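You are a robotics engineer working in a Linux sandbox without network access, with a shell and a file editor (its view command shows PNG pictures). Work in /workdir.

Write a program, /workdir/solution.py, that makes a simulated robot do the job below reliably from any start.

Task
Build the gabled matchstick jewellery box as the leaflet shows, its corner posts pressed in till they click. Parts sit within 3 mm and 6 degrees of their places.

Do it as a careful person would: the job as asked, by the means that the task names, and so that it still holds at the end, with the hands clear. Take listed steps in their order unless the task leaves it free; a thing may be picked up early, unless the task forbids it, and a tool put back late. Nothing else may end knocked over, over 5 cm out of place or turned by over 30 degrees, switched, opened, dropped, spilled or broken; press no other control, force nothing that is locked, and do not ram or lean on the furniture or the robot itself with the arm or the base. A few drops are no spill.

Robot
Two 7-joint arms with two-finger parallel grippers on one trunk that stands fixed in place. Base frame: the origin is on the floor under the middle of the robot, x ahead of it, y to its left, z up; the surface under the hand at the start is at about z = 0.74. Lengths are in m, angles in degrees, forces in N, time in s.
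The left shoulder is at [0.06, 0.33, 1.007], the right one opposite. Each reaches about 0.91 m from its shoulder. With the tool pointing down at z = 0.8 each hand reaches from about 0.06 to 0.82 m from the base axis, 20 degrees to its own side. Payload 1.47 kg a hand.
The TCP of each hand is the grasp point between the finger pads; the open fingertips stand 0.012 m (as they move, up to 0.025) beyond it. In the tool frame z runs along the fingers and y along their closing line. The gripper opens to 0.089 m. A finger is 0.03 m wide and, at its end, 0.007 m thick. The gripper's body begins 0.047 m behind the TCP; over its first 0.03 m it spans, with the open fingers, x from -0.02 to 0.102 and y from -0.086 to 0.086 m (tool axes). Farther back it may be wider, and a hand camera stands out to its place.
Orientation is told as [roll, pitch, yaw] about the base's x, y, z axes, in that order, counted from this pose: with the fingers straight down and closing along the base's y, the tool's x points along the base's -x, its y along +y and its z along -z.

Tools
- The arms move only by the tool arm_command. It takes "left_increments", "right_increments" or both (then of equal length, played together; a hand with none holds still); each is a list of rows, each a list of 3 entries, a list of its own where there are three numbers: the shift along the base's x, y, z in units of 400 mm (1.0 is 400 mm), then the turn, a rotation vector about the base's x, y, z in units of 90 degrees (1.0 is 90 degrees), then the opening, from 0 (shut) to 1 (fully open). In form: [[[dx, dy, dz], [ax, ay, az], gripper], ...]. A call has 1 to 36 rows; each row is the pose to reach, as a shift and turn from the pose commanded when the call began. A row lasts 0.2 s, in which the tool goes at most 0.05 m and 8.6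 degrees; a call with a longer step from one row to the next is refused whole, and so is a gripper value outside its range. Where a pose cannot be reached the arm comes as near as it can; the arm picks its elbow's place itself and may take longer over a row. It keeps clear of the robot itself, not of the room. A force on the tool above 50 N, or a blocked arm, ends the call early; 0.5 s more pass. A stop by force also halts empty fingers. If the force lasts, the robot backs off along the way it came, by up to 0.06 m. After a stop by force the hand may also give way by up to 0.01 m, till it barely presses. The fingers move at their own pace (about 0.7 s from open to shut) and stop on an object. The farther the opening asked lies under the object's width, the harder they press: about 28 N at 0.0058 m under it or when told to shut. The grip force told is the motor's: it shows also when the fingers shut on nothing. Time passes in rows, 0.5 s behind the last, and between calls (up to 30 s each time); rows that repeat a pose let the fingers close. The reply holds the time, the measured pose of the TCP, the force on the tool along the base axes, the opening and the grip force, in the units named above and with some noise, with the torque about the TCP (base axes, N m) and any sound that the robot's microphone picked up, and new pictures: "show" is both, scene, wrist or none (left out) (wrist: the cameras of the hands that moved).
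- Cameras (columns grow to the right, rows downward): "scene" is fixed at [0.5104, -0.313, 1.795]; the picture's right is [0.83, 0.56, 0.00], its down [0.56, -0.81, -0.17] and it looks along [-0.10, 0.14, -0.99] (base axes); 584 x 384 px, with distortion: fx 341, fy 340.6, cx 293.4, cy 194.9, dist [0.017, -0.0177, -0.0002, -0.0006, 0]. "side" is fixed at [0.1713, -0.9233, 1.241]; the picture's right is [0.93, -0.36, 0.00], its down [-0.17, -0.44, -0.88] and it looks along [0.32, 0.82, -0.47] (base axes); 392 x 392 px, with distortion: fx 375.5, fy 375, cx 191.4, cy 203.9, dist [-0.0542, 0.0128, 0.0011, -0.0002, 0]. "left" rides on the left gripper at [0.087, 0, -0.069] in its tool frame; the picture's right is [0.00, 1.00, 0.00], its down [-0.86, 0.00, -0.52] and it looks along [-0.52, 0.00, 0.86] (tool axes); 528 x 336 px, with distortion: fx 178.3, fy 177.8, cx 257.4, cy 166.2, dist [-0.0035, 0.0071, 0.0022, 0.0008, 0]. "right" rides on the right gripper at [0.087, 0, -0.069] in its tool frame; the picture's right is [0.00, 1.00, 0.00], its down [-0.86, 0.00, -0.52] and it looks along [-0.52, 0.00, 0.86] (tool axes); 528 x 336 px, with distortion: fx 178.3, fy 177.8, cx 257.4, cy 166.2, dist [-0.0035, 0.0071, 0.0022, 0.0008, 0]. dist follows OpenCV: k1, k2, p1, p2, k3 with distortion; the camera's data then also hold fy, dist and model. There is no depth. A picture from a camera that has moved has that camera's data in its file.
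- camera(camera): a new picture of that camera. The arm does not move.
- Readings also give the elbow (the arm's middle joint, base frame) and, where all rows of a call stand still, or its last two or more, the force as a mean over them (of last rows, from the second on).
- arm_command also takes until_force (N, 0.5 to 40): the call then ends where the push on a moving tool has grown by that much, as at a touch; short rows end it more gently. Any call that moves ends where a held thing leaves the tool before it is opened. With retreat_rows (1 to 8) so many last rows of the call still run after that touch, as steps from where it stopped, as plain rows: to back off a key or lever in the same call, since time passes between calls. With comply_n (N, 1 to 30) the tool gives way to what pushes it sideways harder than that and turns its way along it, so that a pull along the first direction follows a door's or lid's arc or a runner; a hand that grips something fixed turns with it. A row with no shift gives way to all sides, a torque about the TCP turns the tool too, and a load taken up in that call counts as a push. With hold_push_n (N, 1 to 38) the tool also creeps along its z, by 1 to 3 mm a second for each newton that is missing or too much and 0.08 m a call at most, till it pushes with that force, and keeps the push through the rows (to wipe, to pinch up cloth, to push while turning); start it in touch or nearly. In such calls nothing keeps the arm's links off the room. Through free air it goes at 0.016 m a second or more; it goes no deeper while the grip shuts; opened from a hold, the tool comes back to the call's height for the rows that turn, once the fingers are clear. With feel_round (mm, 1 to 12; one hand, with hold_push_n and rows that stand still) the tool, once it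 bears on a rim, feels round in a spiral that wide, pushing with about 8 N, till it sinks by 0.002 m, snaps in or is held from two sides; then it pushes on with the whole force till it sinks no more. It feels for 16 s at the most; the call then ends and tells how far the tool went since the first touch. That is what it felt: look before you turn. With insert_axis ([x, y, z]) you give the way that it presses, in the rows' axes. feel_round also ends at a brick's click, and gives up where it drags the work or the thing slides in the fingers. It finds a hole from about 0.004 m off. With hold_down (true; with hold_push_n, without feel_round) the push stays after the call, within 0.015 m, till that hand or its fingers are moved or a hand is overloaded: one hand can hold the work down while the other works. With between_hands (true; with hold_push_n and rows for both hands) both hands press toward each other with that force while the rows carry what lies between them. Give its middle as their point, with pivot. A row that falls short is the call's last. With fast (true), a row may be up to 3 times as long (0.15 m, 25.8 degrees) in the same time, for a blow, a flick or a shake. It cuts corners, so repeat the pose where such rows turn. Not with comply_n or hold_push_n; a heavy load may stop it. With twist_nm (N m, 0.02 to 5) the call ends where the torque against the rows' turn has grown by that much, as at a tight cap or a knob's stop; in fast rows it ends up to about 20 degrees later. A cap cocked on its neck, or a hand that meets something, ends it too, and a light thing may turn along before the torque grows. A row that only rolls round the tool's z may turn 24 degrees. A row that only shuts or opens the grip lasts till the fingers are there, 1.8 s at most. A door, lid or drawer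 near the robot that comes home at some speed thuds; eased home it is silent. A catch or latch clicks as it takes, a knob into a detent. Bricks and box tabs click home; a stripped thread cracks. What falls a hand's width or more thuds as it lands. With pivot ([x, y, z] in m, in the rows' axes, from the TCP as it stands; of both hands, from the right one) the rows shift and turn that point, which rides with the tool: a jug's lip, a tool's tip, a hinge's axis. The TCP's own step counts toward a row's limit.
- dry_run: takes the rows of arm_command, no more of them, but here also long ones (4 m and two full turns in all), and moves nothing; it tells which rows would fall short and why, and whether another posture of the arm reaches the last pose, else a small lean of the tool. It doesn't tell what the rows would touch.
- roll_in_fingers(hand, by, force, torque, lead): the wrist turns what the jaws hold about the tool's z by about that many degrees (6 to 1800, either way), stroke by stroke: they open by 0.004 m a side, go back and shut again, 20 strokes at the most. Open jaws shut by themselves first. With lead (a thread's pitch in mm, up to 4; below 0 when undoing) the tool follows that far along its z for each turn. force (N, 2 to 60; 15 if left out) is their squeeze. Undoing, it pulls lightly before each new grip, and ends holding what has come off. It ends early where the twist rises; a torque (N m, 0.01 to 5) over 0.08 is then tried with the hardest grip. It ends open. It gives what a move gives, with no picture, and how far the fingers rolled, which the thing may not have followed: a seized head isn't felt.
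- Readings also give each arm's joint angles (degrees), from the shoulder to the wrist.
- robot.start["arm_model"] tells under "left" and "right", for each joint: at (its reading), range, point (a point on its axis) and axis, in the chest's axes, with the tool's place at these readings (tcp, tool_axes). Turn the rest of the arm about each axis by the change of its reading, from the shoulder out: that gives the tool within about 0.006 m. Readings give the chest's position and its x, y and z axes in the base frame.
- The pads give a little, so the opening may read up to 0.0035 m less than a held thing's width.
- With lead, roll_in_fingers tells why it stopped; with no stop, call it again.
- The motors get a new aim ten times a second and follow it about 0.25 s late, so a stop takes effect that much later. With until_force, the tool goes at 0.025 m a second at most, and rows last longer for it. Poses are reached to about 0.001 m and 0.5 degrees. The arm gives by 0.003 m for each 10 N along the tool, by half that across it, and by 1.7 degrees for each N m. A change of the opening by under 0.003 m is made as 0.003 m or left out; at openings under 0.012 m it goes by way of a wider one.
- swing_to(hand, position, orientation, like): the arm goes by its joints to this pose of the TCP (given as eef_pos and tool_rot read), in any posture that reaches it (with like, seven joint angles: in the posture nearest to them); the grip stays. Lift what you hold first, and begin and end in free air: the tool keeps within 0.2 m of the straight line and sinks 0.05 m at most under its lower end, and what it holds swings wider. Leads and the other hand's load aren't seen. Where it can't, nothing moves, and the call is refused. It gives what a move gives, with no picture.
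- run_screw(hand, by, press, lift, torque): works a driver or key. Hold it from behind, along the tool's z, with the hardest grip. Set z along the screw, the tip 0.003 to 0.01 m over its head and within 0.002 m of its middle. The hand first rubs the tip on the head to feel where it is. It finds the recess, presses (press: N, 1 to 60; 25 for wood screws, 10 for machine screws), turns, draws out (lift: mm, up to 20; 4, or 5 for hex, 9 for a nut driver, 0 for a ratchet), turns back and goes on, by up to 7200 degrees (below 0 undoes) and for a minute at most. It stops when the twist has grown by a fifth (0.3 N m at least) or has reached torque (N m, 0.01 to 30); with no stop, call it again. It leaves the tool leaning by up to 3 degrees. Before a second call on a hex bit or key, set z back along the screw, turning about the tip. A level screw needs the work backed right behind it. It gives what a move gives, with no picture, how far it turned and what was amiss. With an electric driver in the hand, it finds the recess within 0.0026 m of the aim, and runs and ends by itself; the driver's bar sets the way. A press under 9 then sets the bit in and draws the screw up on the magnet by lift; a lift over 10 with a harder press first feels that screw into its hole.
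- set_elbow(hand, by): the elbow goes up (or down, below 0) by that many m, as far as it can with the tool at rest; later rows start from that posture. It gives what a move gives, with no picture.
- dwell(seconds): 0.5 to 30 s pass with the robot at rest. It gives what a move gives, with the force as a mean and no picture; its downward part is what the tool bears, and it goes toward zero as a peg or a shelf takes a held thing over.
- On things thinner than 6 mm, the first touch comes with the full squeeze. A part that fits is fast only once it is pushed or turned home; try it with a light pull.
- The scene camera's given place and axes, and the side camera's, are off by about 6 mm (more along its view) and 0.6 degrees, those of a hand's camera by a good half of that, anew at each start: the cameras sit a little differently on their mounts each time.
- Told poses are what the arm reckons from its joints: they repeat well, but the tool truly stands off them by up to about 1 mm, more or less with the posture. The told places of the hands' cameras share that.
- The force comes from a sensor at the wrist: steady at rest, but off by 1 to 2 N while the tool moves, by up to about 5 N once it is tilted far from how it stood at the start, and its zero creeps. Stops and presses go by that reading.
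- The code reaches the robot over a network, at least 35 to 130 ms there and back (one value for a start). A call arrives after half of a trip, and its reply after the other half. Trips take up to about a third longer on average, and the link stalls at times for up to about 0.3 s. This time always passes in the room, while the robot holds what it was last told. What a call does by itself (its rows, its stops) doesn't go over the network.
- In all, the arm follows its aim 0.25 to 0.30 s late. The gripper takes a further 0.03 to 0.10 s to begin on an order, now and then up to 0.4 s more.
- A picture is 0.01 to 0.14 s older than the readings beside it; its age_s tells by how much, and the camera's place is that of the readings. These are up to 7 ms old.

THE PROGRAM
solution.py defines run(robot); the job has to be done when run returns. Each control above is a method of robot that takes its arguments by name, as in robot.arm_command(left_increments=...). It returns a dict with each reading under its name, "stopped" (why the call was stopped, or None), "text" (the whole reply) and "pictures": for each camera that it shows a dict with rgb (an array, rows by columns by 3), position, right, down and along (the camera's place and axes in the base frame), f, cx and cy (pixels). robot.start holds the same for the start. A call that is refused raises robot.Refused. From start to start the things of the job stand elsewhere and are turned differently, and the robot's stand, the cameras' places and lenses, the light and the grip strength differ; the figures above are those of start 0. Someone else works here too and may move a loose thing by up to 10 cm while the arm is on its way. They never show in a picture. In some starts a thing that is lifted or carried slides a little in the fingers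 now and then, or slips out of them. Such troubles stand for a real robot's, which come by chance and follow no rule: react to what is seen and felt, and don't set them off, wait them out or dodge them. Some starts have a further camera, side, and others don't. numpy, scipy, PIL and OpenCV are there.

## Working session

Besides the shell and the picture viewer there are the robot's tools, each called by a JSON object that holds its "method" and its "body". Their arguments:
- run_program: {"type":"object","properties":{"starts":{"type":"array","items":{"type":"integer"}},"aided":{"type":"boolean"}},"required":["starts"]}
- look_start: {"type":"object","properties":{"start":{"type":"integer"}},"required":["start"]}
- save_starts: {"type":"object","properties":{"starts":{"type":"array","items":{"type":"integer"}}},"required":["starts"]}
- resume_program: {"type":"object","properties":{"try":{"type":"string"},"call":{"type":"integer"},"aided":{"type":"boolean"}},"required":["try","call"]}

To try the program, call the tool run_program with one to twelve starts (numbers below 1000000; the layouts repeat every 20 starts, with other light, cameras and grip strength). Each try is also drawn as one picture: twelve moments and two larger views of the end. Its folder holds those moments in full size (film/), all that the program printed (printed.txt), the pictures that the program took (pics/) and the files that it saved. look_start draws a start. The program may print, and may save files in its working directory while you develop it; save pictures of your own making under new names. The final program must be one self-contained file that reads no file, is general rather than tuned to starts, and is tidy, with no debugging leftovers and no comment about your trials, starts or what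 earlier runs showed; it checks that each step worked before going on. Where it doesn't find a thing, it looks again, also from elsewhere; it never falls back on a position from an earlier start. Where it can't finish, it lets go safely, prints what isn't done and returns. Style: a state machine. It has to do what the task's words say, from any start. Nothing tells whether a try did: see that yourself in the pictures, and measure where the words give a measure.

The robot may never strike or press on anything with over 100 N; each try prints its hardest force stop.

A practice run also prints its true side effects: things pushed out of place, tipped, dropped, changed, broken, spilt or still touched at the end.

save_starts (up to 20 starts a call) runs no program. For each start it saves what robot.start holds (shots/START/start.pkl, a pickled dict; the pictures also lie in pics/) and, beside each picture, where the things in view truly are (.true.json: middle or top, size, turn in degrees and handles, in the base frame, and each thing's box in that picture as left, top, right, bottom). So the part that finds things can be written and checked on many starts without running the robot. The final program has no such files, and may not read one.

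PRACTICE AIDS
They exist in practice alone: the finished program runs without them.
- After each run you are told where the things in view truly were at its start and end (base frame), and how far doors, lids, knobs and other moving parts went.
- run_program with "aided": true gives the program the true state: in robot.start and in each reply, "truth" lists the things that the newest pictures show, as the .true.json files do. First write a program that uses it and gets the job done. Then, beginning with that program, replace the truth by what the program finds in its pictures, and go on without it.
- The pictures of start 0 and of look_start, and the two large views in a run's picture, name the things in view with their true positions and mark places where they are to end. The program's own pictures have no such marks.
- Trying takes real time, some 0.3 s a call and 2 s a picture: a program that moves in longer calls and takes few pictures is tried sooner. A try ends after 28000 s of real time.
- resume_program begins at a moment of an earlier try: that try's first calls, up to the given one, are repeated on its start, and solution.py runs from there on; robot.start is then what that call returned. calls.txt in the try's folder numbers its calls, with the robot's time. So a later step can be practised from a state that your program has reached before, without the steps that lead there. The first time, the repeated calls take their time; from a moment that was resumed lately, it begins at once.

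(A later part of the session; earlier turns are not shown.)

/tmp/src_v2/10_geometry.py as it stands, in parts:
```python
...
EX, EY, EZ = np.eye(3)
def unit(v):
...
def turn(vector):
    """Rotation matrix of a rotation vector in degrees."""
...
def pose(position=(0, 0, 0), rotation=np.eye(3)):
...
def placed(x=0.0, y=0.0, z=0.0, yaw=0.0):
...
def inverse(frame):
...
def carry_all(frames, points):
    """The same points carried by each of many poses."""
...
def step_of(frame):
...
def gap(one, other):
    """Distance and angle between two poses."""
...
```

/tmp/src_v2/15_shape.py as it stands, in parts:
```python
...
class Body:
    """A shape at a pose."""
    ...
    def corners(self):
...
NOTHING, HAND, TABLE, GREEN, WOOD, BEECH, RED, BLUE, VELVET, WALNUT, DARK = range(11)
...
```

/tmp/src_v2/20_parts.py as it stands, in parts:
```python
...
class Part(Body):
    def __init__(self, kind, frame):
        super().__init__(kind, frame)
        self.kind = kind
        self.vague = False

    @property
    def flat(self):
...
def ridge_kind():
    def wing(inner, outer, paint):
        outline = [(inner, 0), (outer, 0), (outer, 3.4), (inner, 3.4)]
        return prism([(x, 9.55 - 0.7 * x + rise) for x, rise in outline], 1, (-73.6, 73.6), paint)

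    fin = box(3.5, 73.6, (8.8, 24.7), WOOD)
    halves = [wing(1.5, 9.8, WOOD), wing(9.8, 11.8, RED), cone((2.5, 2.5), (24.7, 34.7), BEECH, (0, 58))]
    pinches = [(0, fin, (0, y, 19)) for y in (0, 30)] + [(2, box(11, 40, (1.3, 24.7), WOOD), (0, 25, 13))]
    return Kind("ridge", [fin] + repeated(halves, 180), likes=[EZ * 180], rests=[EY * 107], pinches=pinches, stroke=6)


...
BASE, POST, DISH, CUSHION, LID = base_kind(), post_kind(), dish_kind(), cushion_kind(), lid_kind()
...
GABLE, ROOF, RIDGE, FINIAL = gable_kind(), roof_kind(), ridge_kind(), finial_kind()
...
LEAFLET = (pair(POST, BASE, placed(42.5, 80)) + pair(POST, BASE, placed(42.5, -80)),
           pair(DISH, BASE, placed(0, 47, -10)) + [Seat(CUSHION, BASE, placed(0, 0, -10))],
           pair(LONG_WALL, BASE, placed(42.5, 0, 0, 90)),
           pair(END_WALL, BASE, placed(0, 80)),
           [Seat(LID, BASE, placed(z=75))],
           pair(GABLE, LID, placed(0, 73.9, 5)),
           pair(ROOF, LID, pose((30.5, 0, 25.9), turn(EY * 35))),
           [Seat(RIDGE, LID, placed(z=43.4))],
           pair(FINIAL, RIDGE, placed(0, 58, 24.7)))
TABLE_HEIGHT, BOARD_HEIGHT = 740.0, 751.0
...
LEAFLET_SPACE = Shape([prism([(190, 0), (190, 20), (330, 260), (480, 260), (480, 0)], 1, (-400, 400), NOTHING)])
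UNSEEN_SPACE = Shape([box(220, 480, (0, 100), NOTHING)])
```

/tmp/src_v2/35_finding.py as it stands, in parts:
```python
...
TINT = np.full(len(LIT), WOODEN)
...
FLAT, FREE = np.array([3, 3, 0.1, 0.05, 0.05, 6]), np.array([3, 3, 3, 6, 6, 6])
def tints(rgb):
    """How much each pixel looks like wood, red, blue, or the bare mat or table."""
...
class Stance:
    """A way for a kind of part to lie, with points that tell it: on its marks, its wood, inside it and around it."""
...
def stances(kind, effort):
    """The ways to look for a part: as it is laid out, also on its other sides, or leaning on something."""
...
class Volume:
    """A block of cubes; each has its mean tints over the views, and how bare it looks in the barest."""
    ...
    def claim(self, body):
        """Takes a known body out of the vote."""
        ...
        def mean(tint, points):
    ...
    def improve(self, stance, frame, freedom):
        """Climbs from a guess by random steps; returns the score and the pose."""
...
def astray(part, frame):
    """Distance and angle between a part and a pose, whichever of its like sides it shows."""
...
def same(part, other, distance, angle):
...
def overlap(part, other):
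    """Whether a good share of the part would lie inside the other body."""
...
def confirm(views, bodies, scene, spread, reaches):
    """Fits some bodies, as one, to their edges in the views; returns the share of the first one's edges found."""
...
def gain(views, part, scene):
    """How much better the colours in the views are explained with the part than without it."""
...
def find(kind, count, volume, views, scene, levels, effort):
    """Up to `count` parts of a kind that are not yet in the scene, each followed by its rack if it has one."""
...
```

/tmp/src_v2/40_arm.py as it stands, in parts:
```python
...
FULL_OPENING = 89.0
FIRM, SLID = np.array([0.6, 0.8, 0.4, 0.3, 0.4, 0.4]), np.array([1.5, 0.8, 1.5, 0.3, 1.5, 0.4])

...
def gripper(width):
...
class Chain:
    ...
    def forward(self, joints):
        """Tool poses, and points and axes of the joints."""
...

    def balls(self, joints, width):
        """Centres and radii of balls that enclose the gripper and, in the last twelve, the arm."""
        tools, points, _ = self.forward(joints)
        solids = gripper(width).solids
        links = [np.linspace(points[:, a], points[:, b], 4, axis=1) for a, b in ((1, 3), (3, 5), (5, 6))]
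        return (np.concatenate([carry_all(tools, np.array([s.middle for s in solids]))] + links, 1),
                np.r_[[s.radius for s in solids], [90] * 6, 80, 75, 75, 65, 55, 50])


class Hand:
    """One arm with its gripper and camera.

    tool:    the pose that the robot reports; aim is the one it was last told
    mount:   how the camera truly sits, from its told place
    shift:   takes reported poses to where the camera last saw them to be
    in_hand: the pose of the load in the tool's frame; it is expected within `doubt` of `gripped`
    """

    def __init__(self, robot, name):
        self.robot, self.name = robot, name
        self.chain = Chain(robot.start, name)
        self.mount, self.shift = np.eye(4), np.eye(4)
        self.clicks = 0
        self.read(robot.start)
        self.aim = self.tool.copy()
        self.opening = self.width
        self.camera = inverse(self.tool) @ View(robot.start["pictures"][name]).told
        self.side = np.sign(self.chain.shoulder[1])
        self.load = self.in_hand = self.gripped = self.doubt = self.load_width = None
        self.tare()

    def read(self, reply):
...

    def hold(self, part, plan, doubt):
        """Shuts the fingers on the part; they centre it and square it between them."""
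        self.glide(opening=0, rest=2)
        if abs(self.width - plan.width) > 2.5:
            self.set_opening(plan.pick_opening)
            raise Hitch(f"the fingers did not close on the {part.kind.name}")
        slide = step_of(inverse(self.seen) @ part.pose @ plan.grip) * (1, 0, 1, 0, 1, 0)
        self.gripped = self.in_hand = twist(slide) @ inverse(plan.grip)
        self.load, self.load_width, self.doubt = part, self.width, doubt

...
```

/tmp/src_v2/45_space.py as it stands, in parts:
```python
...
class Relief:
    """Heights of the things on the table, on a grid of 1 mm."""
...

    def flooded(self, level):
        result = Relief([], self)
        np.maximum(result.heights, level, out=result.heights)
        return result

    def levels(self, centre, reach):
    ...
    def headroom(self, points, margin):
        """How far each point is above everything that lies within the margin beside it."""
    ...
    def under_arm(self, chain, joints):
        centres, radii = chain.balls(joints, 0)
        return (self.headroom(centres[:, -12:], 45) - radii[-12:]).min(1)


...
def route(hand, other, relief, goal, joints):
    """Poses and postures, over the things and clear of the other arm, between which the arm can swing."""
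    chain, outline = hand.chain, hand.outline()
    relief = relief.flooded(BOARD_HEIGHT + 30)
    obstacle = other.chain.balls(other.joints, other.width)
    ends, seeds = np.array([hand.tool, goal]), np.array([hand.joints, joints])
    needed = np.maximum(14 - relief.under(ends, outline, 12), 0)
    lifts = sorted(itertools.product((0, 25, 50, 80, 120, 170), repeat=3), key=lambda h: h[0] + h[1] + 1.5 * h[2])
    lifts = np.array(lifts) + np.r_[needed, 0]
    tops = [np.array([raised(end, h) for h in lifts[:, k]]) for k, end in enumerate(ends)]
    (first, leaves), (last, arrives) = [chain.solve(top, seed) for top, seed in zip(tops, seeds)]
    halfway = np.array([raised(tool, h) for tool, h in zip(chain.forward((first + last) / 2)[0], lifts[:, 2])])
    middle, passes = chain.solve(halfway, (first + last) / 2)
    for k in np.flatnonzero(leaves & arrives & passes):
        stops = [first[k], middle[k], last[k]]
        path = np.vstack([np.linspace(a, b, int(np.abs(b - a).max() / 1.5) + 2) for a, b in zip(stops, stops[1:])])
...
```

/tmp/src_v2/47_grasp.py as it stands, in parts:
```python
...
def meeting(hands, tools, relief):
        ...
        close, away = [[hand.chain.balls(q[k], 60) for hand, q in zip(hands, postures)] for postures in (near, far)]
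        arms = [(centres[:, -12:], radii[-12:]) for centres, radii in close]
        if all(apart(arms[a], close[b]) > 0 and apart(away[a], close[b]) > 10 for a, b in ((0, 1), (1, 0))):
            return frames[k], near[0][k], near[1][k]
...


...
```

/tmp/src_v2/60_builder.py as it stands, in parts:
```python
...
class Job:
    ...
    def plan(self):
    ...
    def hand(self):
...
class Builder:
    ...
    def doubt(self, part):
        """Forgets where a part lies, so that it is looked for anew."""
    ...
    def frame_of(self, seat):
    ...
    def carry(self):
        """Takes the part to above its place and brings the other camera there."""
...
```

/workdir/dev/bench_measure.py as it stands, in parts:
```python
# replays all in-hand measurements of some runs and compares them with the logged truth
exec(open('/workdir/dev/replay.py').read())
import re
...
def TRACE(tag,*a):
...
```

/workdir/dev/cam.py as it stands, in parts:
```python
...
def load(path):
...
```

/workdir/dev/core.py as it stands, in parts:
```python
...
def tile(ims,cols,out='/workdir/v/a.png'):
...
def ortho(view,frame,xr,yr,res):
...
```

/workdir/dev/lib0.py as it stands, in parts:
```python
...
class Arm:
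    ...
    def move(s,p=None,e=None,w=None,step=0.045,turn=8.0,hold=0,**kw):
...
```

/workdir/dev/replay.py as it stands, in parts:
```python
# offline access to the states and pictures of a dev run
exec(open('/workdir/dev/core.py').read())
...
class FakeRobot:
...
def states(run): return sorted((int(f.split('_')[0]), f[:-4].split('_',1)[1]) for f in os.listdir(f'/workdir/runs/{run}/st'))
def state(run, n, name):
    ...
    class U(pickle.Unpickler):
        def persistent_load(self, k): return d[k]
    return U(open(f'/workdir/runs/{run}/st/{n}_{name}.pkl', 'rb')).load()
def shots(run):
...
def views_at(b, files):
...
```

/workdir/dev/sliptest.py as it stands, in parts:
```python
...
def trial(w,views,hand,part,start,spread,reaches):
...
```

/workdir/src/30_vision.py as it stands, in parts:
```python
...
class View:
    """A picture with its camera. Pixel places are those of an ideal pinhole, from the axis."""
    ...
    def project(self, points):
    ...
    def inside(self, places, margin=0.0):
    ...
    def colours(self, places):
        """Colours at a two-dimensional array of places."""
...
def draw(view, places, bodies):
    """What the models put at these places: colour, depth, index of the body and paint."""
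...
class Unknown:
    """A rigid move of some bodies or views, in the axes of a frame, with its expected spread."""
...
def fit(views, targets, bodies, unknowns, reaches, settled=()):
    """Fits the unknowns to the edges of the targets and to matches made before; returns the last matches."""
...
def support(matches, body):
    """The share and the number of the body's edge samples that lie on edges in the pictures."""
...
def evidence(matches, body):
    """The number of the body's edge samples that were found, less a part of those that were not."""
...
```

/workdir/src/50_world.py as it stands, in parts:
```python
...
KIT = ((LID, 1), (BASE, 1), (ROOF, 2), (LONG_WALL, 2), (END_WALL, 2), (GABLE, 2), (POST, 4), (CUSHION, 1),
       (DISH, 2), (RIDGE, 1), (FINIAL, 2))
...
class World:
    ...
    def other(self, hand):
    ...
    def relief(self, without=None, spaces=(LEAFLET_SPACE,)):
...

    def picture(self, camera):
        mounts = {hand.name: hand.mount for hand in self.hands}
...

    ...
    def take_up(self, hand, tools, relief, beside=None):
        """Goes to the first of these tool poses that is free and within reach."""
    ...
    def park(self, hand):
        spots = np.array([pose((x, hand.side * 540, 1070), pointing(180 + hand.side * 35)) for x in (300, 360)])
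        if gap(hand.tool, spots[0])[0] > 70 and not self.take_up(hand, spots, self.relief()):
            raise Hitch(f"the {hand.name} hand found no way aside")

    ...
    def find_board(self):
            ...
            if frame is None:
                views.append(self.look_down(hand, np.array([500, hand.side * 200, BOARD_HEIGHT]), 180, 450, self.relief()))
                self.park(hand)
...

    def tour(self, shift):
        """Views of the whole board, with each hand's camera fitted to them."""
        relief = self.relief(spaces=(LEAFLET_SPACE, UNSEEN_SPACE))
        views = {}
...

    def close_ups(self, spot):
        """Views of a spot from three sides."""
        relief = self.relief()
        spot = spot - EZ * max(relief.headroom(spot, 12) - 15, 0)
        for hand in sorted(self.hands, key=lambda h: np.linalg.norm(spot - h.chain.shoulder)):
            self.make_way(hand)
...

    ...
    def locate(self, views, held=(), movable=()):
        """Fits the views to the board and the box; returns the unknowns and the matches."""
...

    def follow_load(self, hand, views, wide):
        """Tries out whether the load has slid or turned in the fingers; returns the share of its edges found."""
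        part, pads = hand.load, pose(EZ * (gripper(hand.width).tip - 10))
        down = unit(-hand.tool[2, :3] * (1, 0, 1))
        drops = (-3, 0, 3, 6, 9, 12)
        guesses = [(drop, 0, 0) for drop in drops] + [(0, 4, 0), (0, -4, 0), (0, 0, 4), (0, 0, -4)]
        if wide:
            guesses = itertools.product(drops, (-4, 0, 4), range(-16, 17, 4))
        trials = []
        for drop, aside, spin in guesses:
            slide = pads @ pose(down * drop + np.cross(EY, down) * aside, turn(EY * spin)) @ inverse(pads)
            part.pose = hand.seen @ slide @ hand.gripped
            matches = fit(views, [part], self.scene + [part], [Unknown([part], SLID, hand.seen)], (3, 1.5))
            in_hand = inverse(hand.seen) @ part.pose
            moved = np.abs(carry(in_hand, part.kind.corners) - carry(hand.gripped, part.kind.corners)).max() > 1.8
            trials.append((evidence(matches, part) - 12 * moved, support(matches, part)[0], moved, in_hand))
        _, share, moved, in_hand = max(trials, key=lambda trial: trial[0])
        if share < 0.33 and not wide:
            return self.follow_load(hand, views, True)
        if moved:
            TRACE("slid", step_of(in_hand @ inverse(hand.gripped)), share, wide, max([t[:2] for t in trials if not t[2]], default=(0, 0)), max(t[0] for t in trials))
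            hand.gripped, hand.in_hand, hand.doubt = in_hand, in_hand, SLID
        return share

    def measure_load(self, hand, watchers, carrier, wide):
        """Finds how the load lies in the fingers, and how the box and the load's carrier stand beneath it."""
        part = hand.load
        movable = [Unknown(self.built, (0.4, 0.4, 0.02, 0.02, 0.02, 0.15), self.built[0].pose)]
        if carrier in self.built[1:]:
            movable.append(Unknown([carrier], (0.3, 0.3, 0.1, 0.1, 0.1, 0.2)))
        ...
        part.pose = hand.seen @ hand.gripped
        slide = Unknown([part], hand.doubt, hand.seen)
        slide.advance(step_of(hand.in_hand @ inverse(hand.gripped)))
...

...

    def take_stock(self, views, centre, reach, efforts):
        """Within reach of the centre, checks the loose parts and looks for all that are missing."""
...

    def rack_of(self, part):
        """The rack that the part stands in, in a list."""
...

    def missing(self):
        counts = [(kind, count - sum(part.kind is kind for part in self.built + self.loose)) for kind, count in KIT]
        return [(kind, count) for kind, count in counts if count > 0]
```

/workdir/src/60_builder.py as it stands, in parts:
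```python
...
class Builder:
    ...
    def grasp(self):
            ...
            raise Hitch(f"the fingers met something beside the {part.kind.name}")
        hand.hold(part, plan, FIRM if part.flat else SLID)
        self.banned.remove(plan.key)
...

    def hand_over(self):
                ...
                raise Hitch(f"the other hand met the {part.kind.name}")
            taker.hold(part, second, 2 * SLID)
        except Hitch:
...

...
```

View /workdir/v/a.png

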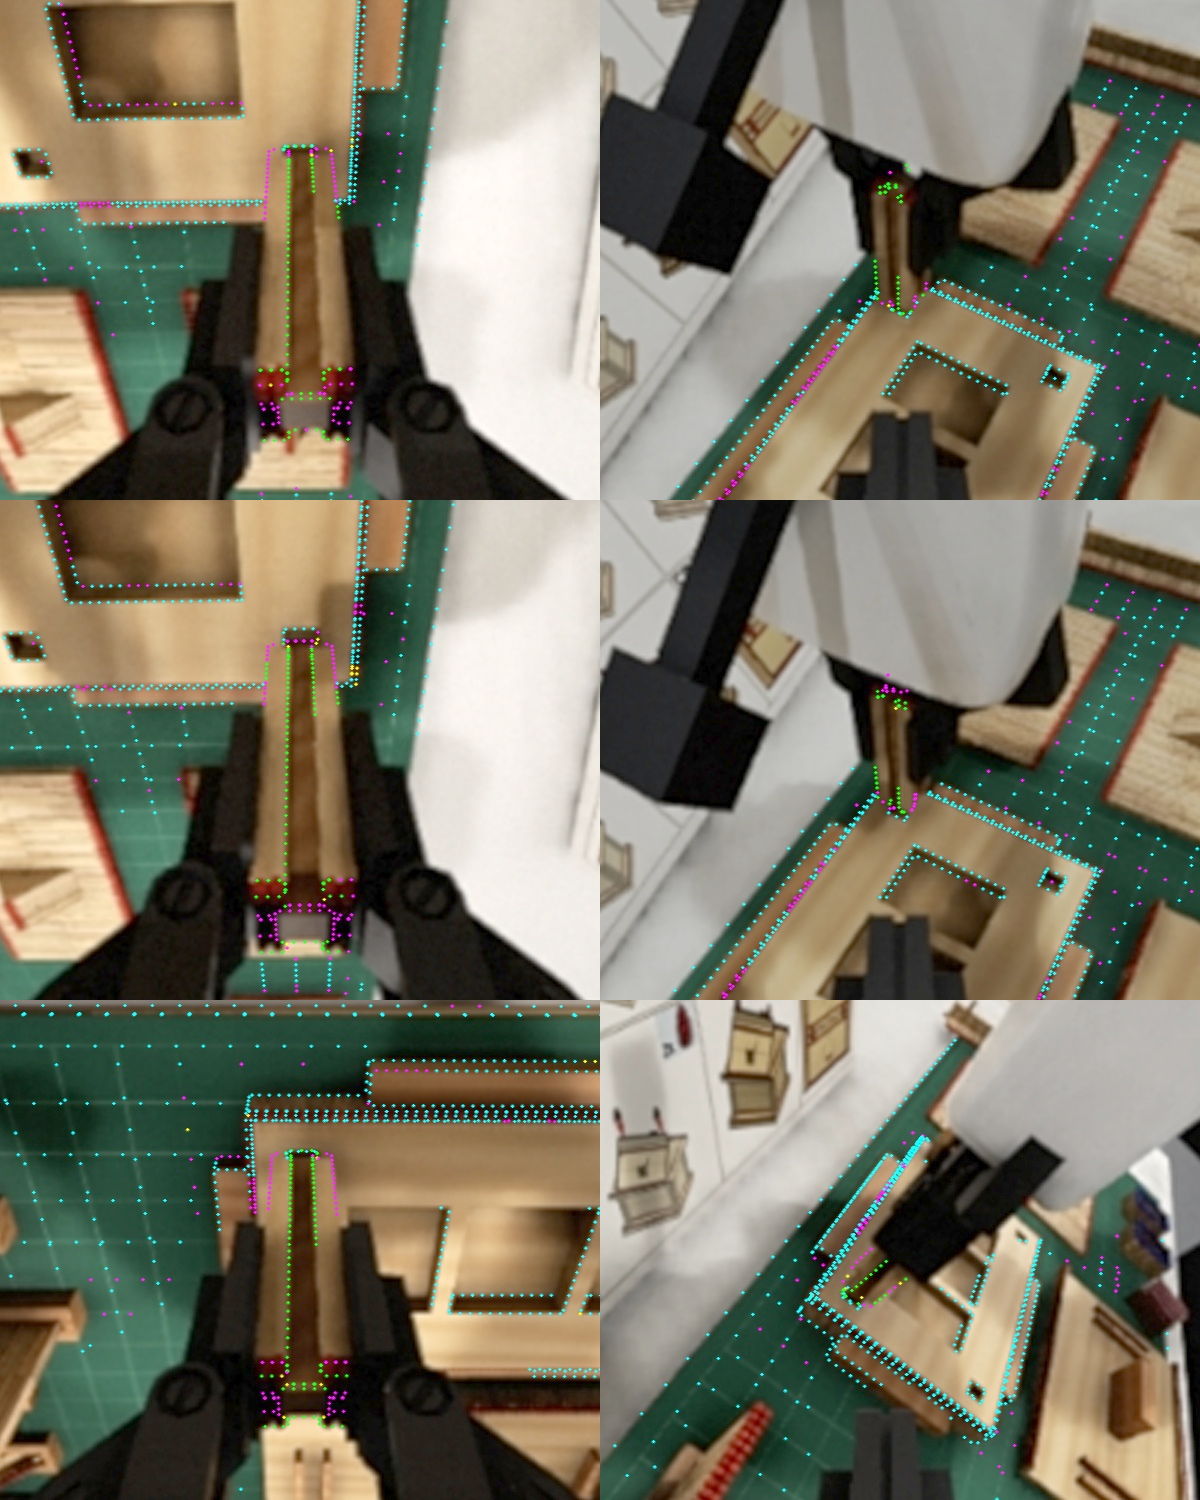

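```bash
cd /workdir && python - <<'E'
def sub(p,old,new,cnt=1):
    s=open(p).read(); assert s.count(old)>=1,(p,old); 
    if cnt==1: assert s.count(old)==1,(p,old,s.count(old))
    open(p,'w').write(s.replace(old,new))
# parts
P='src/20_parts.py'
sub(P,'''    def wing(inner, outer, paint):
        outline = [(inner, 0), (outer, 0), (outer, 3.4), (inner, 3.4)]''','''    def wing(inner, outer, lip, paint):
        outline = [(inner, 0), (outer, -lip), (outer, 3.4), (inner, 3.4)]''')
sub(P,"wing(1.5, 9.8, WOOD), wing(9.8, 11.8, RED)","wing(1.5, 9.8, 0, WOOD), wing(9.8, 11.8, 1, RED)")
sub(P,"placed(z=43.4)","placed(z=44.9)")
sub(P,"pose((30.5, 0, 25.9)","pose((30.5, 0, 26.3)")
sub(P,'''        self.vague = False
''','''        self.vague = False
        self.seat = None
''')
# arm
P='src/40_arm.py'
sub(P,'''FIRM, SLID =''','''ARM_RADII = np.r_[[90] * 6, 80, 75, 75, 65, 55, [50] * 4]
FIRM, SLID =''')
sub(P,'''        """Centres and radii of balls that enclose the gripper and, in the last twelve, the arm."""
        tools, points, _ = self.forward(joints)
        solids = gripper(width).solids
        links = [np.linspace(points[:, a], points[:, b], 4, axis=1) for a, b in ((1, 3), (3, 5), (5, 6))]
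        return (np.concatenate([carry_all(tools, np.array([s.middle for s in solids]))] + links, 1),
                np.r_[[s.radius for s in solids], [90] * 6, 80, 75, 75, 65, 55, 50])
''','''        """Centres and radii of balls that enclose the arm and, if its opening is given, the gripper."""
        tools, points, _ = self.forward(joints)
        solids = [] if width is None else gripper(width).solids
        links = [np.linspace(points[:, a], points[:, b], 4, axis=1) for a, b in ((1, 3), (3, 5), (5, 6))]
        riding = np.array([EZ * -190, EZ * -235, EZ * -275] + [solid.middle for solid in solids])
        return np.concatenate(links + [carry_all(tools, riding)], 1), np.r_[ARM_RADII, [s.radius for s in solids]]
''')
sub(P,"def balls(self, joints, width):","def balls(self, joints, width=None):")
sub(P,"it is expected within `doubt` of `gripped`","it is expected near `gripped`, closely so if `firm`")
sub(P,"self.load = self.in_hand = self.gripped = self.doubt = self.load_width = None","self.load = self.in_hand = self.gripped = self.firm = self.load_width = None")
sub(P,"def hold(self, part, plan, doubt):","def hold(self, part, plan, firm):")
sub(P,"self.load, self.load_width, self.doubt = part, self.width, doubt","self.load, self.load_width, self.firm = part, self.width, firm")
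P='src/45_space.py'
sub(P,'''        centres, radii = chain.balls(joints, 0)
        return (self.headroom(centres[:, -12:], 45) - radii[-12:]).min(1)''','''        centres, radii = chain.balls(joints)
        return (self.headroom(centres, 45) - radii).min(1)''')
sub(P,'''    def flooded(self, level):
        result = Relief([], self)
        np.maximum(result.heights, level, out=result.heights)
        return result
''','''    def heaped(self, rise, least=TABLE_HEIGHT):
        """This relief raised, and filled up to a level."""
        result = Relief([], self)
        np.maximum(self.heights + rise, least, out=result.heights)
        return result
''')
sub(P,"relief.flooded(BOARD_HEIGHT + 30)","relief.heaped(0, BOARD_HEIGHT + 30)")
P='src/47_grasp.py'
sub(P,'''        arms = [(centres[:, -12:], radii[-12:]) for centres, radii in close]
''','''        arms = [hand.chain.balls(joints[k]) for hand, joints in zip(hands, near)]
''')
# world: load tracking
P='src/50_world.py'
s=open(P).read()
old=s[s.index("    def follow_load("):s.index("    def measure_load(")]
new='''    def follow_load(self, hand, views, wide):
        """Tries out whether the load has slid or, unless it is held firmly, turned in the fingers."""
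        part, pads = hand.load, pose(EZ * (gripper(hand.width).tip - 10))
        down = unit(-hand.tool[2, :3] * (1, 0, 1))
        firm = hand.firm and not wide
        drops = (-3, 0, 3, 6, 9, 12)
        guesses = [(drop, 0, 0) for drop in drops] + [(0, 4, 0), (0, -4, 0), (0, 0, 4), (0, 0, -4)] * (not firm)
        if wide:
            guesses = itertools.product(drops, (-4, 0, 4), range(-16, 17, 4))
        spread = np.hypot(FIRM, np.r_[1.5 * down, 0, 0, 0]) if firm else SLID
        trials = []
        for drop, aside, spin in guesses:
            slide = pads @ pose(down * drop + np.cross(EY, down) * aside, turn(EY * spin)) @ inverse(pads)
            part.pose = hand.seen @ slide @ hand.gripped
            matches = fit(views, [part], self.scene + [part], [Unknown([part], spread, hand.seen)], (3, 1.5))
            in_hand = inverse(hand.seen) @ part.pose
            shifts = carry(in_hand, part.kind.corners) - carry(hand.gripped, part.kind.corners)
            moved = (abs(shifts.mean(0) @ down) if firm else np.abs(shifts).max()) > 1.8
            if firm:
                in_hand = pose(down * (shifts.mean(0) @ down)) @ hand.gripped
            trials.append((evidence(matches, part) - 12 * moved, support(matches, part)[0], moved, in_hand))
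        _, share, moved, in_hand = max(trials, key=lambda trial: trial[0])
        if share < 0.38 and not wide:
            self.follow_load(hand, views, True)
        elif moved and share > (0.58 if hand.firm else 0.45):
            TRACE("slid", step_of(in_hand @ inverse(hand.gripped)), share, wide, max([t[:2] for t in trials if not t[2]], default=(0, 0)), max(t[0] for t in trials))
            hand.gripped, hand.in_hand, hand.firm = in_hand, in_hand, firm

'''
s=s.replace(old,new)
s=s.replace("slide = Unknown([part], hand.doubt, hand.seen)","slide = Unknown([part], FIRM if hand.firm else SLID, hand.seen)")
open(P,'w').write(s)
P='src/60_builder.py'
sub(P,"hand.hold(part, plan, FIRM if part.flat else SLID)","hand.hold(part, plan, part.flat and plan.width < 52)")
sub(P,"taker.hold(part, second, 2 * SLID)","taker.hold(part, second, False)")
P='dev/replay.py'
sub(P,'''    return U(open(f'/workdir/runs/{run}/st/{n}_{name}.pkl', 'rb')).load()''','''    b = U(open(f'/workdir/runs/{run}/st/{n}_{name}.pkl', 'rb')).load()
    exec(open('/workdir/dev/upgrade.py').read(), globals(), dict(b=b))
    return b''')
E
cat > dev/upgrade.py <<'E'
# brings pickled states of older runs up to date
for _h in b.world.hands:
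    if not hasattr(_h, 'firm'): _h.firm = _h.doubt is not None and bool(_h.doubt[0] < 1)
for _p in b.world.built + b.world.loose + ([b.job.part] if b.job else []):
    if not hasattr(_p, 'seat'):
        _p.seat = None
        if _p in b.world.built[1:]:
            _ss = [(astray(_p, b.frame_of(_s))[0], _i, _s) for _i, _s in enumerate(sum(LEAFLET, [])) if _s.kind is _p.kind] if False else []
            for _s in sum(LEAFLET, []):
                if _s.kind is _p.kind and astray(_p, b.frame_of(_s))[0] < 6: _p.seat = _s
for _k, _v in dict(hints=[], checks=0, checked=False).items():
    if not hasattr(b, _k): setattr(b, _k, _v)
E
(python dev/bench_measure.py all 019_start0 019_start5 > /tmp/m1.txt & python dev/bench_measure.py all 019_start7 019_start9 > /tmp/m2.txt; wait); cut -c1-170 /tmp/m1.txt /tmp/m2.txt
```

```text
start0 109 0 post 0.67/142 new-old [ 0.1 -1.1 -1.2] err 
start0 109 1 post 0.64/129 new-old [ 0.2 -2.  -0.2] err 
start0 130 0 post slid([ 1.  -4.3 -1. ]|0.49 ev 55; stay 0.32 ev 4) 0.62/135 new-old [-0.   0.2  0.1] err 
start0 151 0 post slid([ 0.1 -3.8  0.2]|0.51 ev 54; stay 0.38 ev 20) 0.54/105 new-old [-0.  -0.3 -0.3] err 
start0 375 1 cushion 0.24/26 new-old [0.1 0.3 6.3] err [-0.2 -0.3 -0.3]
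start0 375 2 cushion 0.32/34 new-old [-0.2  3.3  4.9] err [-0.3 -0.8 -0.1]
start0 402 0 cushion 0.27/36 new-old [-0.5 -2.1 -3.4] err [-0.8 -0.6 -6.7]
start0 412 0 cushion slid([ 2.3 -1.9 -4.6]|0.52 ev 38; stay 0.44 ev 24) 0.53/68 new-old [ 0.2  0.4 -0.5] err [-0.3 -0.4 -0.7]
start0 412 1 cushion slid([  0.6   5.5 -15.4]|0.47 ev 27; stay 0.35 ev 7) 0.30/26 new-old [-0.2  0.8 -0.6] err [-0.5  6.7 -5.4]
start0 412 2 cushion slid([ 0.6 -2.5  5.3]|0.53 ev 37; stay 0.43 ev 21) 0.51/53 new-old [1.  1.6 0.2] err [ 0.5  1.1 -3.7]
start0 412 3 cushion 0.47/48 new-old [-0.2  0.3 -0.6] err [ 0.1  1.  -2.6]
start0 524 1 long wall 0.83/296 new-old [-1.  -0.3  0.3] err [-0.4 -1.6  0.1]
start0 618 0 end wall 0.63/97 new-old [-0.  -0.1  0. ] err [-0.3 -2.1 -0.6]
start5 66 1 post 0.65/122 new-old [-0.   0.5  1.9] err 
start5 111 1 post 0.63/108 new-old [ 1.1 -0.   2.1] err 
start5 111 2 post 0.68/121 new-old [1.1 0.  1.7] err 
51 median [0.35 0.7  0.49] >2mm 5
start7 114 0 post slid([0.  2.2 0. ]|0.66 ev 109; stay 0.59 ev 89) 0.67/141 new-old [-0.1  0.  -0. ] err 
start7 354 1 cushion slid([-2.1  3.4  6.8]|0.59 ev 53; stay 0.41 ev 19) 0.53/50 new-old [ 0.2  0.  -0.9] err [-0.2  1.5 -3.9]
start7 354 2 cushion slid([ 1.3 -1.2 -2. ]|0.59 ev 53; stay 0.52 ev 32) 0.53/56 new-old [0.3 0.1 0.9] err [-0.3  1.1 -1.8]
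start7 542 1 end wall slid([ 0.  -0.4 -0.5]|0.64 ev 83; stay 0.58 ev 70) 0.62/110 new-old [-0.1 -0.1 -0.1] err [-0.1  0.2 -0.1]
start7 911 1 finial slid([ 0.8 -2.9  3.8]|0.63 ev 19; stay 0.42 ev 7) 0.76/28 new-old [ 0.2  0.8 -0.1] err [-0.4  1.6 -0.5]
start9 198 1 post 0.65/128 new-old [ 1.9 -0.   2.7] err 
start9 198 2 post 0.67/138 new-old [ 1.4 -0.   1.3] err 
start9 294 1 dish slid([0.  4.4 0. ]|0.71 ev 150; stay 0.00 ev 0) 0.72/181 new-old [ 0.  -0.1  0. ] err [ 0.   0.6 -0.7]
start9 384 0 cushion slid([-0.   5.9  0. ]|0.76 ev 90; stay 0.17 ev -29) 0.71/101 new-old [ 0.  -0.1 -0.5] err [-0.5 -0.5 -0.4]
start9 680 1 gable 0.78/251 new-old [ 1.   0.1 -0. ] err [ 0.9  0.9 -1.1]
start9 696 0 gable 0.77/253 new-old [ 1.   0.1 -0.2] err [ 0.8  0.7 -0.7]
start9 816 1 ridge slid([0.  2.5 0. ]|0.70 ev 317; stay 0.61 ev 241) 0.69/387 new-old [-0.1 -0.3 -1.3] err [-0.1 -0.2 -0.2]
73 median [0.34 0.29 0.29] >2mm 1
```

```bash
cd /workdir && cat > /tmp/sub.py <<'E'
def sub(p,old,new):
    s=open(p).read(); assert s.count(old)==1,(p,old,s.count(old))
    open(p,'w').write(s.replace(old,new))
def between(p,a,b,new):
    s=open(p).read(); i=s.index(a); j=s.index(b,i) if b else len(s)
    open(p,'w').write(s[:i]+new+s[j:])
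E
python - <<'E'
exec(open('/tmp/sub.py').read())
P='src/50_world.py'
sub(P,"moved = (abs(shifts.mean(0) @ down) if firm else np.abs(shifts).max()) > 1.8","moved = abs(shifts.mean(0) @ down) > 3 if firm else np.abs(shifts).max() > 1.8")
sub(P,"share > (0.58 if hand.firm else 0.45)","share > (0.62 if hand.firm else 0.45)")
sub('src/40_arm.py',"np.array([0.6, 0.8, 0.4, 0.3, 0.4, 0.4])","np.array([0.6, 0.8, 0.7, 0.3, 0.4, 0.4])")
E
(python dev/bench_measure.py all 019_start0 019_start5 > /tmp/m1.txt & python dev/bench_measure.py all 019_start7 019_start9 > /tmp/m2.txt; wait); cut -c1-170 /tmp/m1.txt /tmp/m2.txt
```

```text
start0 109 1 post 0.61/124 new-old [ 0.1 -1.7  0.1] err 
start0 130 0 post slid([ 1.  -4.3 -1. ]|0.49 ev 55; stay 0.32 ev 4) 0.62/135 new-old [-0.   0.2  0.1] err 
start0 151 0 post slid([ 0.1 -3.8  0.2]|0.51 ev 54; stay 0.38 ev 20) 0.54/105 new-old [-0.  -0.3 -0.3] err 
start0 375 1 cushion 0.23/25 new-old [0.1 0.3 6.5] err [-0.2 -0.3 -0.1]
start0 375 2 cushion 0.32/34 new-old [-0.2  3.4  5.3] err [-0.3 -0.7  0.3]
start0 402 0 cushion 0.27/36 new-old [-0.5 -2.1 -3.4] err [-0.8 -0.6 -6.7]
start0 412 0 cushion slid([ 2.3 -1.9 -4.6]|0.52 ev 38; stay 0.44 ev 24) 0.53/68 new-old [ 0.2  0.4 -0.5] err [-0.3 -0.4 -0.7]
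start0 412 1 cushion slid([  0.6   5.5 -15.4]|0.47 ev 27; stay 0.35 ev 7) 0.30/26 new-old [-0.2  0.8 -0.6] err [-0.5  6.7 -5.4]
start0 412 2 cushion slid([ 0.6 -2.5  5.3]|0.53 ev 37; stay 0.43 ev 21) 0.51/53 new-old [1.  1.6 0.2] err [ 0.5  1.1 -3.7]
start0 412 3 cushion 0.47/48 new-old [-0.2  0.3 -0.6] err [ 0.1  1.  -2.6]
start0 524 1 long wall 0.72/257 new-old [-1.1 -0.3  0.6] err [-0.5 -1.6  0.4]
start0 618 0 end wall 0.63/97 new-old [-0.  -0.   0.1] err [-0.3 -2.  -0.5]
start5 66 1 post 0.67/127 new-old [-0.   0.3  1.3] err 
start5 111 1 post 0.64/108 new-old [ 1. -0.  2.] err 
start5 111 2 post 0.68/121 new-old [1.1 0.  1.6] err 
51 median [0.35 0.68 0.5 ] >2mm 5
start7 114 0 post 0.57/120 new-old [-0.1  0.1  1.8] err 
start7 114 1 post 0.61/123 new-old [-0.1  0.4  1.4] err 
start7 354 1 cushion 0.37/50 new-old [ 0.1 -0.2  3.2] err [-0.3  1.3  0.2]
start7 354 2 cushion 0.51/64 new-old [0.2 0.1 2.6] err [-0.4  1.1 -0.1]
start7 542 1 end wall slid([ 0.  -0.4 -0.5]|0.64 ev 83; stay 0.58 ev 70) 0.62/110 new-old [-0.1 -0.1 -0.1] err [-0.1  0.2 -0.1]
start7 911 1 finial slid([ 0.8 -2.9  3.8]|0.63 ev 19; stay 0.42 ev 7) 0.76/28 new-old [ 0.2  0.8 -0.1] err [-0.4  1.6 -0.5]
start9 198 1 post 0.64/127 new-old [ 1.9 -0.   2.7] err 
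start9 198 2 post 0.70/144 new-old [ 1.5 -0.   1.5] err 
start9 294 1 dish slid([0.  4.4 0. ]|0.70 ev 150; stay 0.42 ev 43) 0.72/181 new-old [ 0.  -0.1  0. ] err [ 0.   0.6 -0.7]
start9 384 0 cushion slid([-0.   5.9  0. ]|0.76 ev 91; stay 0.47 ev 33) 0.71/102 new-old [ 0.  -0.  -0.3] err [-0.5 -0.4 -0.2]
start9 680 1 gable 0.78/249 new-old [1.  0.1 0. ] err [ 0.9  0.9 -1.1]
start9 696 0 gable 0.77/253 new-old [ 1.   0.1 -0.1] err [ 0.8  0.7 -0.6]
73 median [0.35 0.28 0.25] >2mm 0
```

```bash
cd /workdir && python - <<'E'
exec(open('/tmp/sub.py').read())
P='src/35_finding.py'
between(P,"def gain(","def find(",'''def gain(views, part, scene):
    """Where the part would change the colours in the views, how much better it explains them; from -1 to 1."""
    points = carry(part.pose, part.shape.core)
    scene = [body for body in scene if body is not part]
    total, weight = 0.0, 10.0
    for view in views:
        places, depth = view.project(points)
        places = places[(depth > 0) & view.inside(places)]
        if len(places):
            _, _, owner, paint = draw(view, places, [part] + scene + view.hands)
            seen, rows = tints(view.colours(places[None])[0]), np.flatnonzero(owner == 0)
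            with_it, without = TINT[paint[rows]], TINT[draw(view, places, scene)[3][rows]]
            total += np.sum(seen[rows, with_it] - seen[rows, without])
            weight += np.sum(np.where(with_it == without, 0.1, 1))
    return total / weight


''')
E
cat > /tmp/a.py <<'E'
exec(open('/workdir/dev/replay.py').read())
for run in sys.argv[1:]:
    sh=shots(run); st=states(run); pos=[];neg=[];pk=[]
    for i,(n,name) in enumerate(st):
        if name not in('verify','approach'): continue
        b=state(run,n,name); job=b.job; w=b.world
        k=len(job.watchers) if name=='verify' else 1
        fs=[f for m,f in sh.items() if n<m][:k]
        hs,vs=views_at(b,fs); w.locate(vs)
        part=job.part
        if name=='approach':
            pk.append('%s %.2f'%(part.kind.name[:4],gain(vs,part,w.scene))); continue
        part.pose=job.goal
        s=confirm(vs,[part],w.scene,FREE/2,(4,3,2,1.5))
        pos.append('%s %.2f/%.2f'%(part.kind.name[:4],s,gain(vs,part,w.scene)))
        nxt=[s for stp in b.steps for s in stp if s is not job.seat][:1]
        w.built.append(part)
        for s in nxt:
            p=Part(s.kind,b.frame_of(s)); sc=confirm(vs,[p],w.scene,FREE/2,(4,3,2,1.5))
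            neg.append('%s %.2f/%.2f'%(p.kind.name[:4],sc,gain(vs,p,w.scene)))
    print(run,'\nPICK',pk,'\nPOS',pos,'\nNEG',neg)
E
(python /tmp/a.py 019_start7 > /tmp/m1.txt 2>&1 & python /tmp/a.py 019_start9 > /tmp/m2.txt 2>&1; wait); cat /tmp/m1.txt /tmp/m2.txt | tr -d "'"
```

```text
019_start7 
PICK [post 0.71, post 0.43, post 0.42, post 0.74, dish 0.55, dish 0.63, dish 0.57, cush 0.89, long 0.97, long 0.96, end  0.95, end  0.95, end  0.92, lid 0.89, gabl 0.87, gabl 0.81, roof 0.89, roof 0.93, ridg 0.64, ridg 0.90, fini 0.00, fini 0.96] 
POS [post 0.78/0.77, post 0.77/0.72, post 0.85/0.75, post 0.76/0.81, dish 0.87/0.52, dish 0.88/0.55, cush 0.77/0.89, long 0.97/0.94, long 0.91/0.93, end  0.86/0.78, end  0.70/0.94, lid 0.85/0.83, gabl 0.93/0.68, gabl 0.95/0.71, roof 0.48/0.59, roof 0.93/0.65, ridg 0.80/0.89, fini 0.68/0.82, fini 0.58/0.91] 
NEG [post 0.04/-0.90, post 0.06/-0.73, post 0.07/-0.81, dish 0.06/-0.94, dish 0.01/-0.89, cush 0.15/-0.95, long 0.04/-0.62, long 0.07/-0.64, end  0.29/-0.84, end  0.02/-0.74, lid 0.12/-0.75, gabl 0.05/-0.54, gabl 0.08/-0.82, roof 0.09/-0.80, roof 0.39/-0.62, ridg 0.17/-0.84, fini 0.07/-0.96, fini 0.00/-0.88]
019_start9 
PICK [post 0.71, post 0.47, post 0.47, post 0.44, dish 0.68, dish 0.70, cush 0.93, long 0.95, long 0.95, end  0.93, end  0.92, lid 0.87, gabl 0.89, gabl 0.81, roof 0.89, roof 0.92, ridg 0.94, fini 0.95, fini 0.96, fini 0.77] 
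POS [post 0.75/0.82, post 0.81/0.72, post 0.75/0.78, post 0.69/0.70, dish 0.96/0.32, dish 0.96/0.32, cush 0.64/0.94, long 0.96/0.95, long 0.85/0.94, end  0.81/0.92, end  0.72/0.92, lid 0.85/0.82, gabl 0.94/0.77, gabl 0.91/0.83, roof 0.60/0.67, roof 0.87/0.72, ridg 0.68/0.87, fini 0.85/0.98, fini 0.77/0.97] 
NEG [post 0.02/-0.83, post 0.15/-0.07, post 0.05/-0.50, dish 0.02/-0.89, dish 0.01/-0.93, cush 0.16/-0.92, long 0.10/-0.65, long 0.09/-0.61, end  0.18/-0.63, end  0.04/-0.79, lid 0.13/-0.62, gabl 0.08/-0.44, gabl 0.11/-0.71, roof 0.17/-0.78, roof 0.24/-0.76, ridg 0.08/-0.87, fini 0.13/-0.93, fini 0.00/-0.88]
```

```bash
cd /workdir && python - <<'E'
exec(open('/tmp/sub.py').read())
P='src/35_finding.py'
between(P,"def find(",None,'''def bearing(part, relief):
    """From 0 to 1, how well the part lies on the things beneath it: neither in them nor in the air."""
    sunk = np.mean(relief.headroom(carry(part.pose, part.shape.core), 0) < -2.5)
    borne = relief.headroom(carry(part.pose, part.shape.skin), 2).min() < 4
    return max(1 - 2.5 * sunk, 0) * (1 if borne else 0.6)


def proposals(kind, count, volume, levels, effort, hints):
    """Poses in which a part may lie, each with whether it stands in its rack and how it is free to move."""
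    for hint in [hint for hint in hints if hint.kind is kind]:
        yield hint.pose, False, FREE / 2
        yield volume.improve(Stance(kind, hint.pose[:3, :3], False), hint.pose, FREE)[1], False, FREE
    for stance in stances(kind, effort):
        guesses = volume.guesses(stance, [BOARD_HEIGHT] if stance.racked else levels, 2 * count + 3)
        freedoms = [FLAT] if stance.racked else [FREE] if effort > 1 else [FLAT, FREE]
        for guess, freedom in itertools.product(guesses, freedoms):
            score, frame = volume.improve(stance, guess.pose, freedom)
            if score > 0.1:
                yield frame, stance.racked, freedom


def find(kind, count, proposed, views, scene, relief):
    """Up to `count` parts of a kind that are not yet in the scene, each followed by its rack if it has one."""
    tried = []
    for frame, racked, freedom in proposed:
        bodies = [Part(kind, frame)] + [Body(kind.rack, frame) for _ in range(racked)]
        if not any(same(bodies[0], other[0], 2, 5) for _, other in tried):
            share = confirm(views, bodies, scene, freedom, (4, 3, 2, 1.5))
            better = gain(views, bodies[0], scene)
            merit = (share - 0.06 * (freedom is not FLAT)) * (0.3 + better) * (racked or bearing(bodies[0], relief))
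            if share > 0.5 and better > 0.15 and merit > 0.22:
                tried.append((merit, bodies))
            TRACE(kind, merit, share, better, bodies[0])
    found = []
    for _, bodies in sorted(tried, key=lambda entry: -entry[0]):
        if len(found) < count and not any(overlap(bodies[0], other) for other in scene + sum(found, [])):
            found.append(bodies)
    return found
''')
P='src/50_world.py'
sub(P,'''    def picture(self, camera):''','''    def airspace(self):
        """The relief to look about over: higher while a part is missing, which may lie on top of anything."""
        return self.relief().heaped(65 if self.missing() else 0)

    def picture(self, camera):''')
sub(P,"not self.take_up(hand, spots, self.relief())","not self.take_up(hand, spots, self.airspace())")
sub(P,"180, 450, self.relief()))","180, 450, self.airspace()))")
sub(P,"relief = self.relief(spaces=(LEAFLET_SPACE, UNSEEN_SPACE))","relief = Relief([Body(UNSEEN_SPACE, self.board.pose)], self.airspace())")
sub(P,'''        relief = self.relief()
        spot = spot - EZ * max(relief.headroom(spot, 12) - 15, 0)
''','''        relief = self.airspace()
        spot = spot - EZ * max(self.relief().headroom(spot, 12) - 15, 0)
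''')
between(P,"    def take_stock(","    def rack_of(",'''    def take_stock(self, views, centre, reach, efforts, hints):
        """Within reach of the centre, checks the loose parts and looks for all that are missing."""
        for part in [part for part in self.loose if np.all(np.abs(part.middle - centre)[:2] < reach)]:
            before = part.pose
            share = confirm(views, [part], self.scene, FLAT / 3 if part.flat else FREE / 3, (2, 2))
            if share < 0.55:
                part.pose = before
                if share + gain(views, part, self.scene) < 0.75:
                    self.loose.remove(part)
                    hints = hints + [part]
        if not self.missing():
            return
        hints = [hint for hint in hints if np.all(np.abs(hint.middle - centre)[:2] < reach)]
        levels = self.relief(spaces=()).levels(centre, reach) if max(efforts) else [TABLE_HEIGHT, BOARD_HEIGHT]
        top = max([max(levels) + 100] + [hint.corners[:, 2].max() + 30 for hint in hints])
        volume = Volume(views, np.r_[centre[:2] - reach, TABLE_HEIGHT - 3], np.r_[centre[:2] + reach, top])
        for body in self.scene[2:]:
            volume.claim(body)
        for effort in efforts:
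            for kind, count in self.missing():
                proposed = proposals(kind, count, volume, levels, effort, hints)
                for part, *rack in find(kind, count, proposed, views, self.scene, self.relief(spaces=())):
                    (self.built if kind is BASE else self.loose).append(part)
                    part.vague = np.max(reach) > 200 and (kind is FINIAL or not part.flat)
                    self.racks += [r for r in rack if all(gap(r.pose, known.pose)[0] > 15 for known in self.racks)]
                    for body in [part] + rack:
                        volume.claim(body)

''')
sub(P,'''        counts = [(kind, count - sum(part.kind is kind for part in self.built + self.loose)) for kind, count in KIT]''',
'''        known = self.built + self.loose + [hand.load for hand in self.hands if hand.load]
        counts = [(kind, count - sum(part.kind is kind for part in known)) for kind, count in KIT]''')
E
sed -n 1,30p dev/plantest.py | head -5; grep -n "levels" src/*.py | head -20
```

```text
exec(open("/workdir/dev/surv.py").read().split("\nif __na"+"me")[0])
KINDS={k.name:k for k,_ in KIT}
def load_found(s):
    d=pickle.load(open(survey_dir(s)+'/survey.pkl','rb'));r=FakeRobot();r.start=d['start'];w=World(r)
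    f=pickle.load(open(f'/workdir/dev/found{s}.pkl','rb'))
src/10_geometry.py:120:        levels = np.array([(d - n[0] * xs[:, None] - n[1] * ys) / u for n, d, u in zip(normals, offsets, upward)])
src/10_geometry.py:121:        top = levels[upward > 0].min(0)
src/10_geometry.py:122:        return np.where(top >= levels[upward < 0].max(0), top, -np.inf)
src/35_finding.py:115:    def guesses(self, stance, levels, count):
src/35_finding.py:116:        """The best poses of a part that lies flat on one of these levels, by trying every place and turn."""
src/35_finding.py:134:        for level, yaw in itertools.product(levels, np.arange(0, stance.period, min(250 / stance.radius, 20))):
src/35_finding.py:212:def proposals(kind, count, volume, levels, effort, hints):
src/35_finding.py:218:        guesses = volume.guesses(stance, [BOARD_HEIGHT] if stance.racked else levels, 2 * count + 3)
src/45_space.py:29:    def levels(self, centre, reach):
src/45_space.py:33:        levels = [TABLE_HEIGHT, BOARD_HEIGHT]
src/45_space.py:35:            heights = heights[np.abs(heights[:, None] - levels).min(1) > 3.5]
src/45_space.py:37:                levels.append(float(np.bincount(np.round(heights).astype(int)).argmax()))
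src/45_space.py:38:        return levels
src/50_world.py:308:        levels = self.relief(spaces=()).levels(centre, reach) if max(efforts) else [TABLE_HEIGHT, BOARD_HEIGHT]
src/50_world.py:309:        top = max([max(levels) + 100] + [hint.corners[:, 2].max() + 30 for hint in hints])
src/50_world.py:315:                proposed = proposals(kind, count, volume, levels, effort, hints)
```

```bash
cd /workdir && cat > /tmp/a.py <<'E'
exec(open('/workdir/dev/replay.py').read())
ims=[]
for s in (0,2,5,13,16,19):
    st=pickle.load(open(f'/workdir/shots/{s}/start.pkl','rb'))
    v=View(st['pictures']['scene'])
    offs={0:(0,0),2:(150,100),5:(-50,150),13:(100,200),16:(-50,0),19:(50,150)}[s]
    fr=placed(497+offs[0],-125+offs[1],740,-90)
    im=ortho(v,fr,(-800,800),(-400,700),2.5)
    xs=np.arange(-800,800,2.5);ys=np.arange(700,-400,-2.5);X,Y=np.meshgrid(xs,ys)
    im=np.clip(v.colours(v.project(carry(fr,np.stack([X,Y,0*X],-1)))[0]),0,255).astype(np.uint8)[:,:,::-1].copy()
    f=lambda x,y:(int((x+800)/2.5),int((700-y)/2.5))
    cv2.rectangle(im,f(-620,-200),f(620,600),(0,0,255));cv2.rectangle(im,f(-400,190),f(400,480),(255,0,0))
    cv2.putText(im,str(s),(5,20),0,0.7,(0,255,255),2);ims.append(im)
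tile(ims,2)
E
python /tmp/a.py
```

```text
(no output)
```

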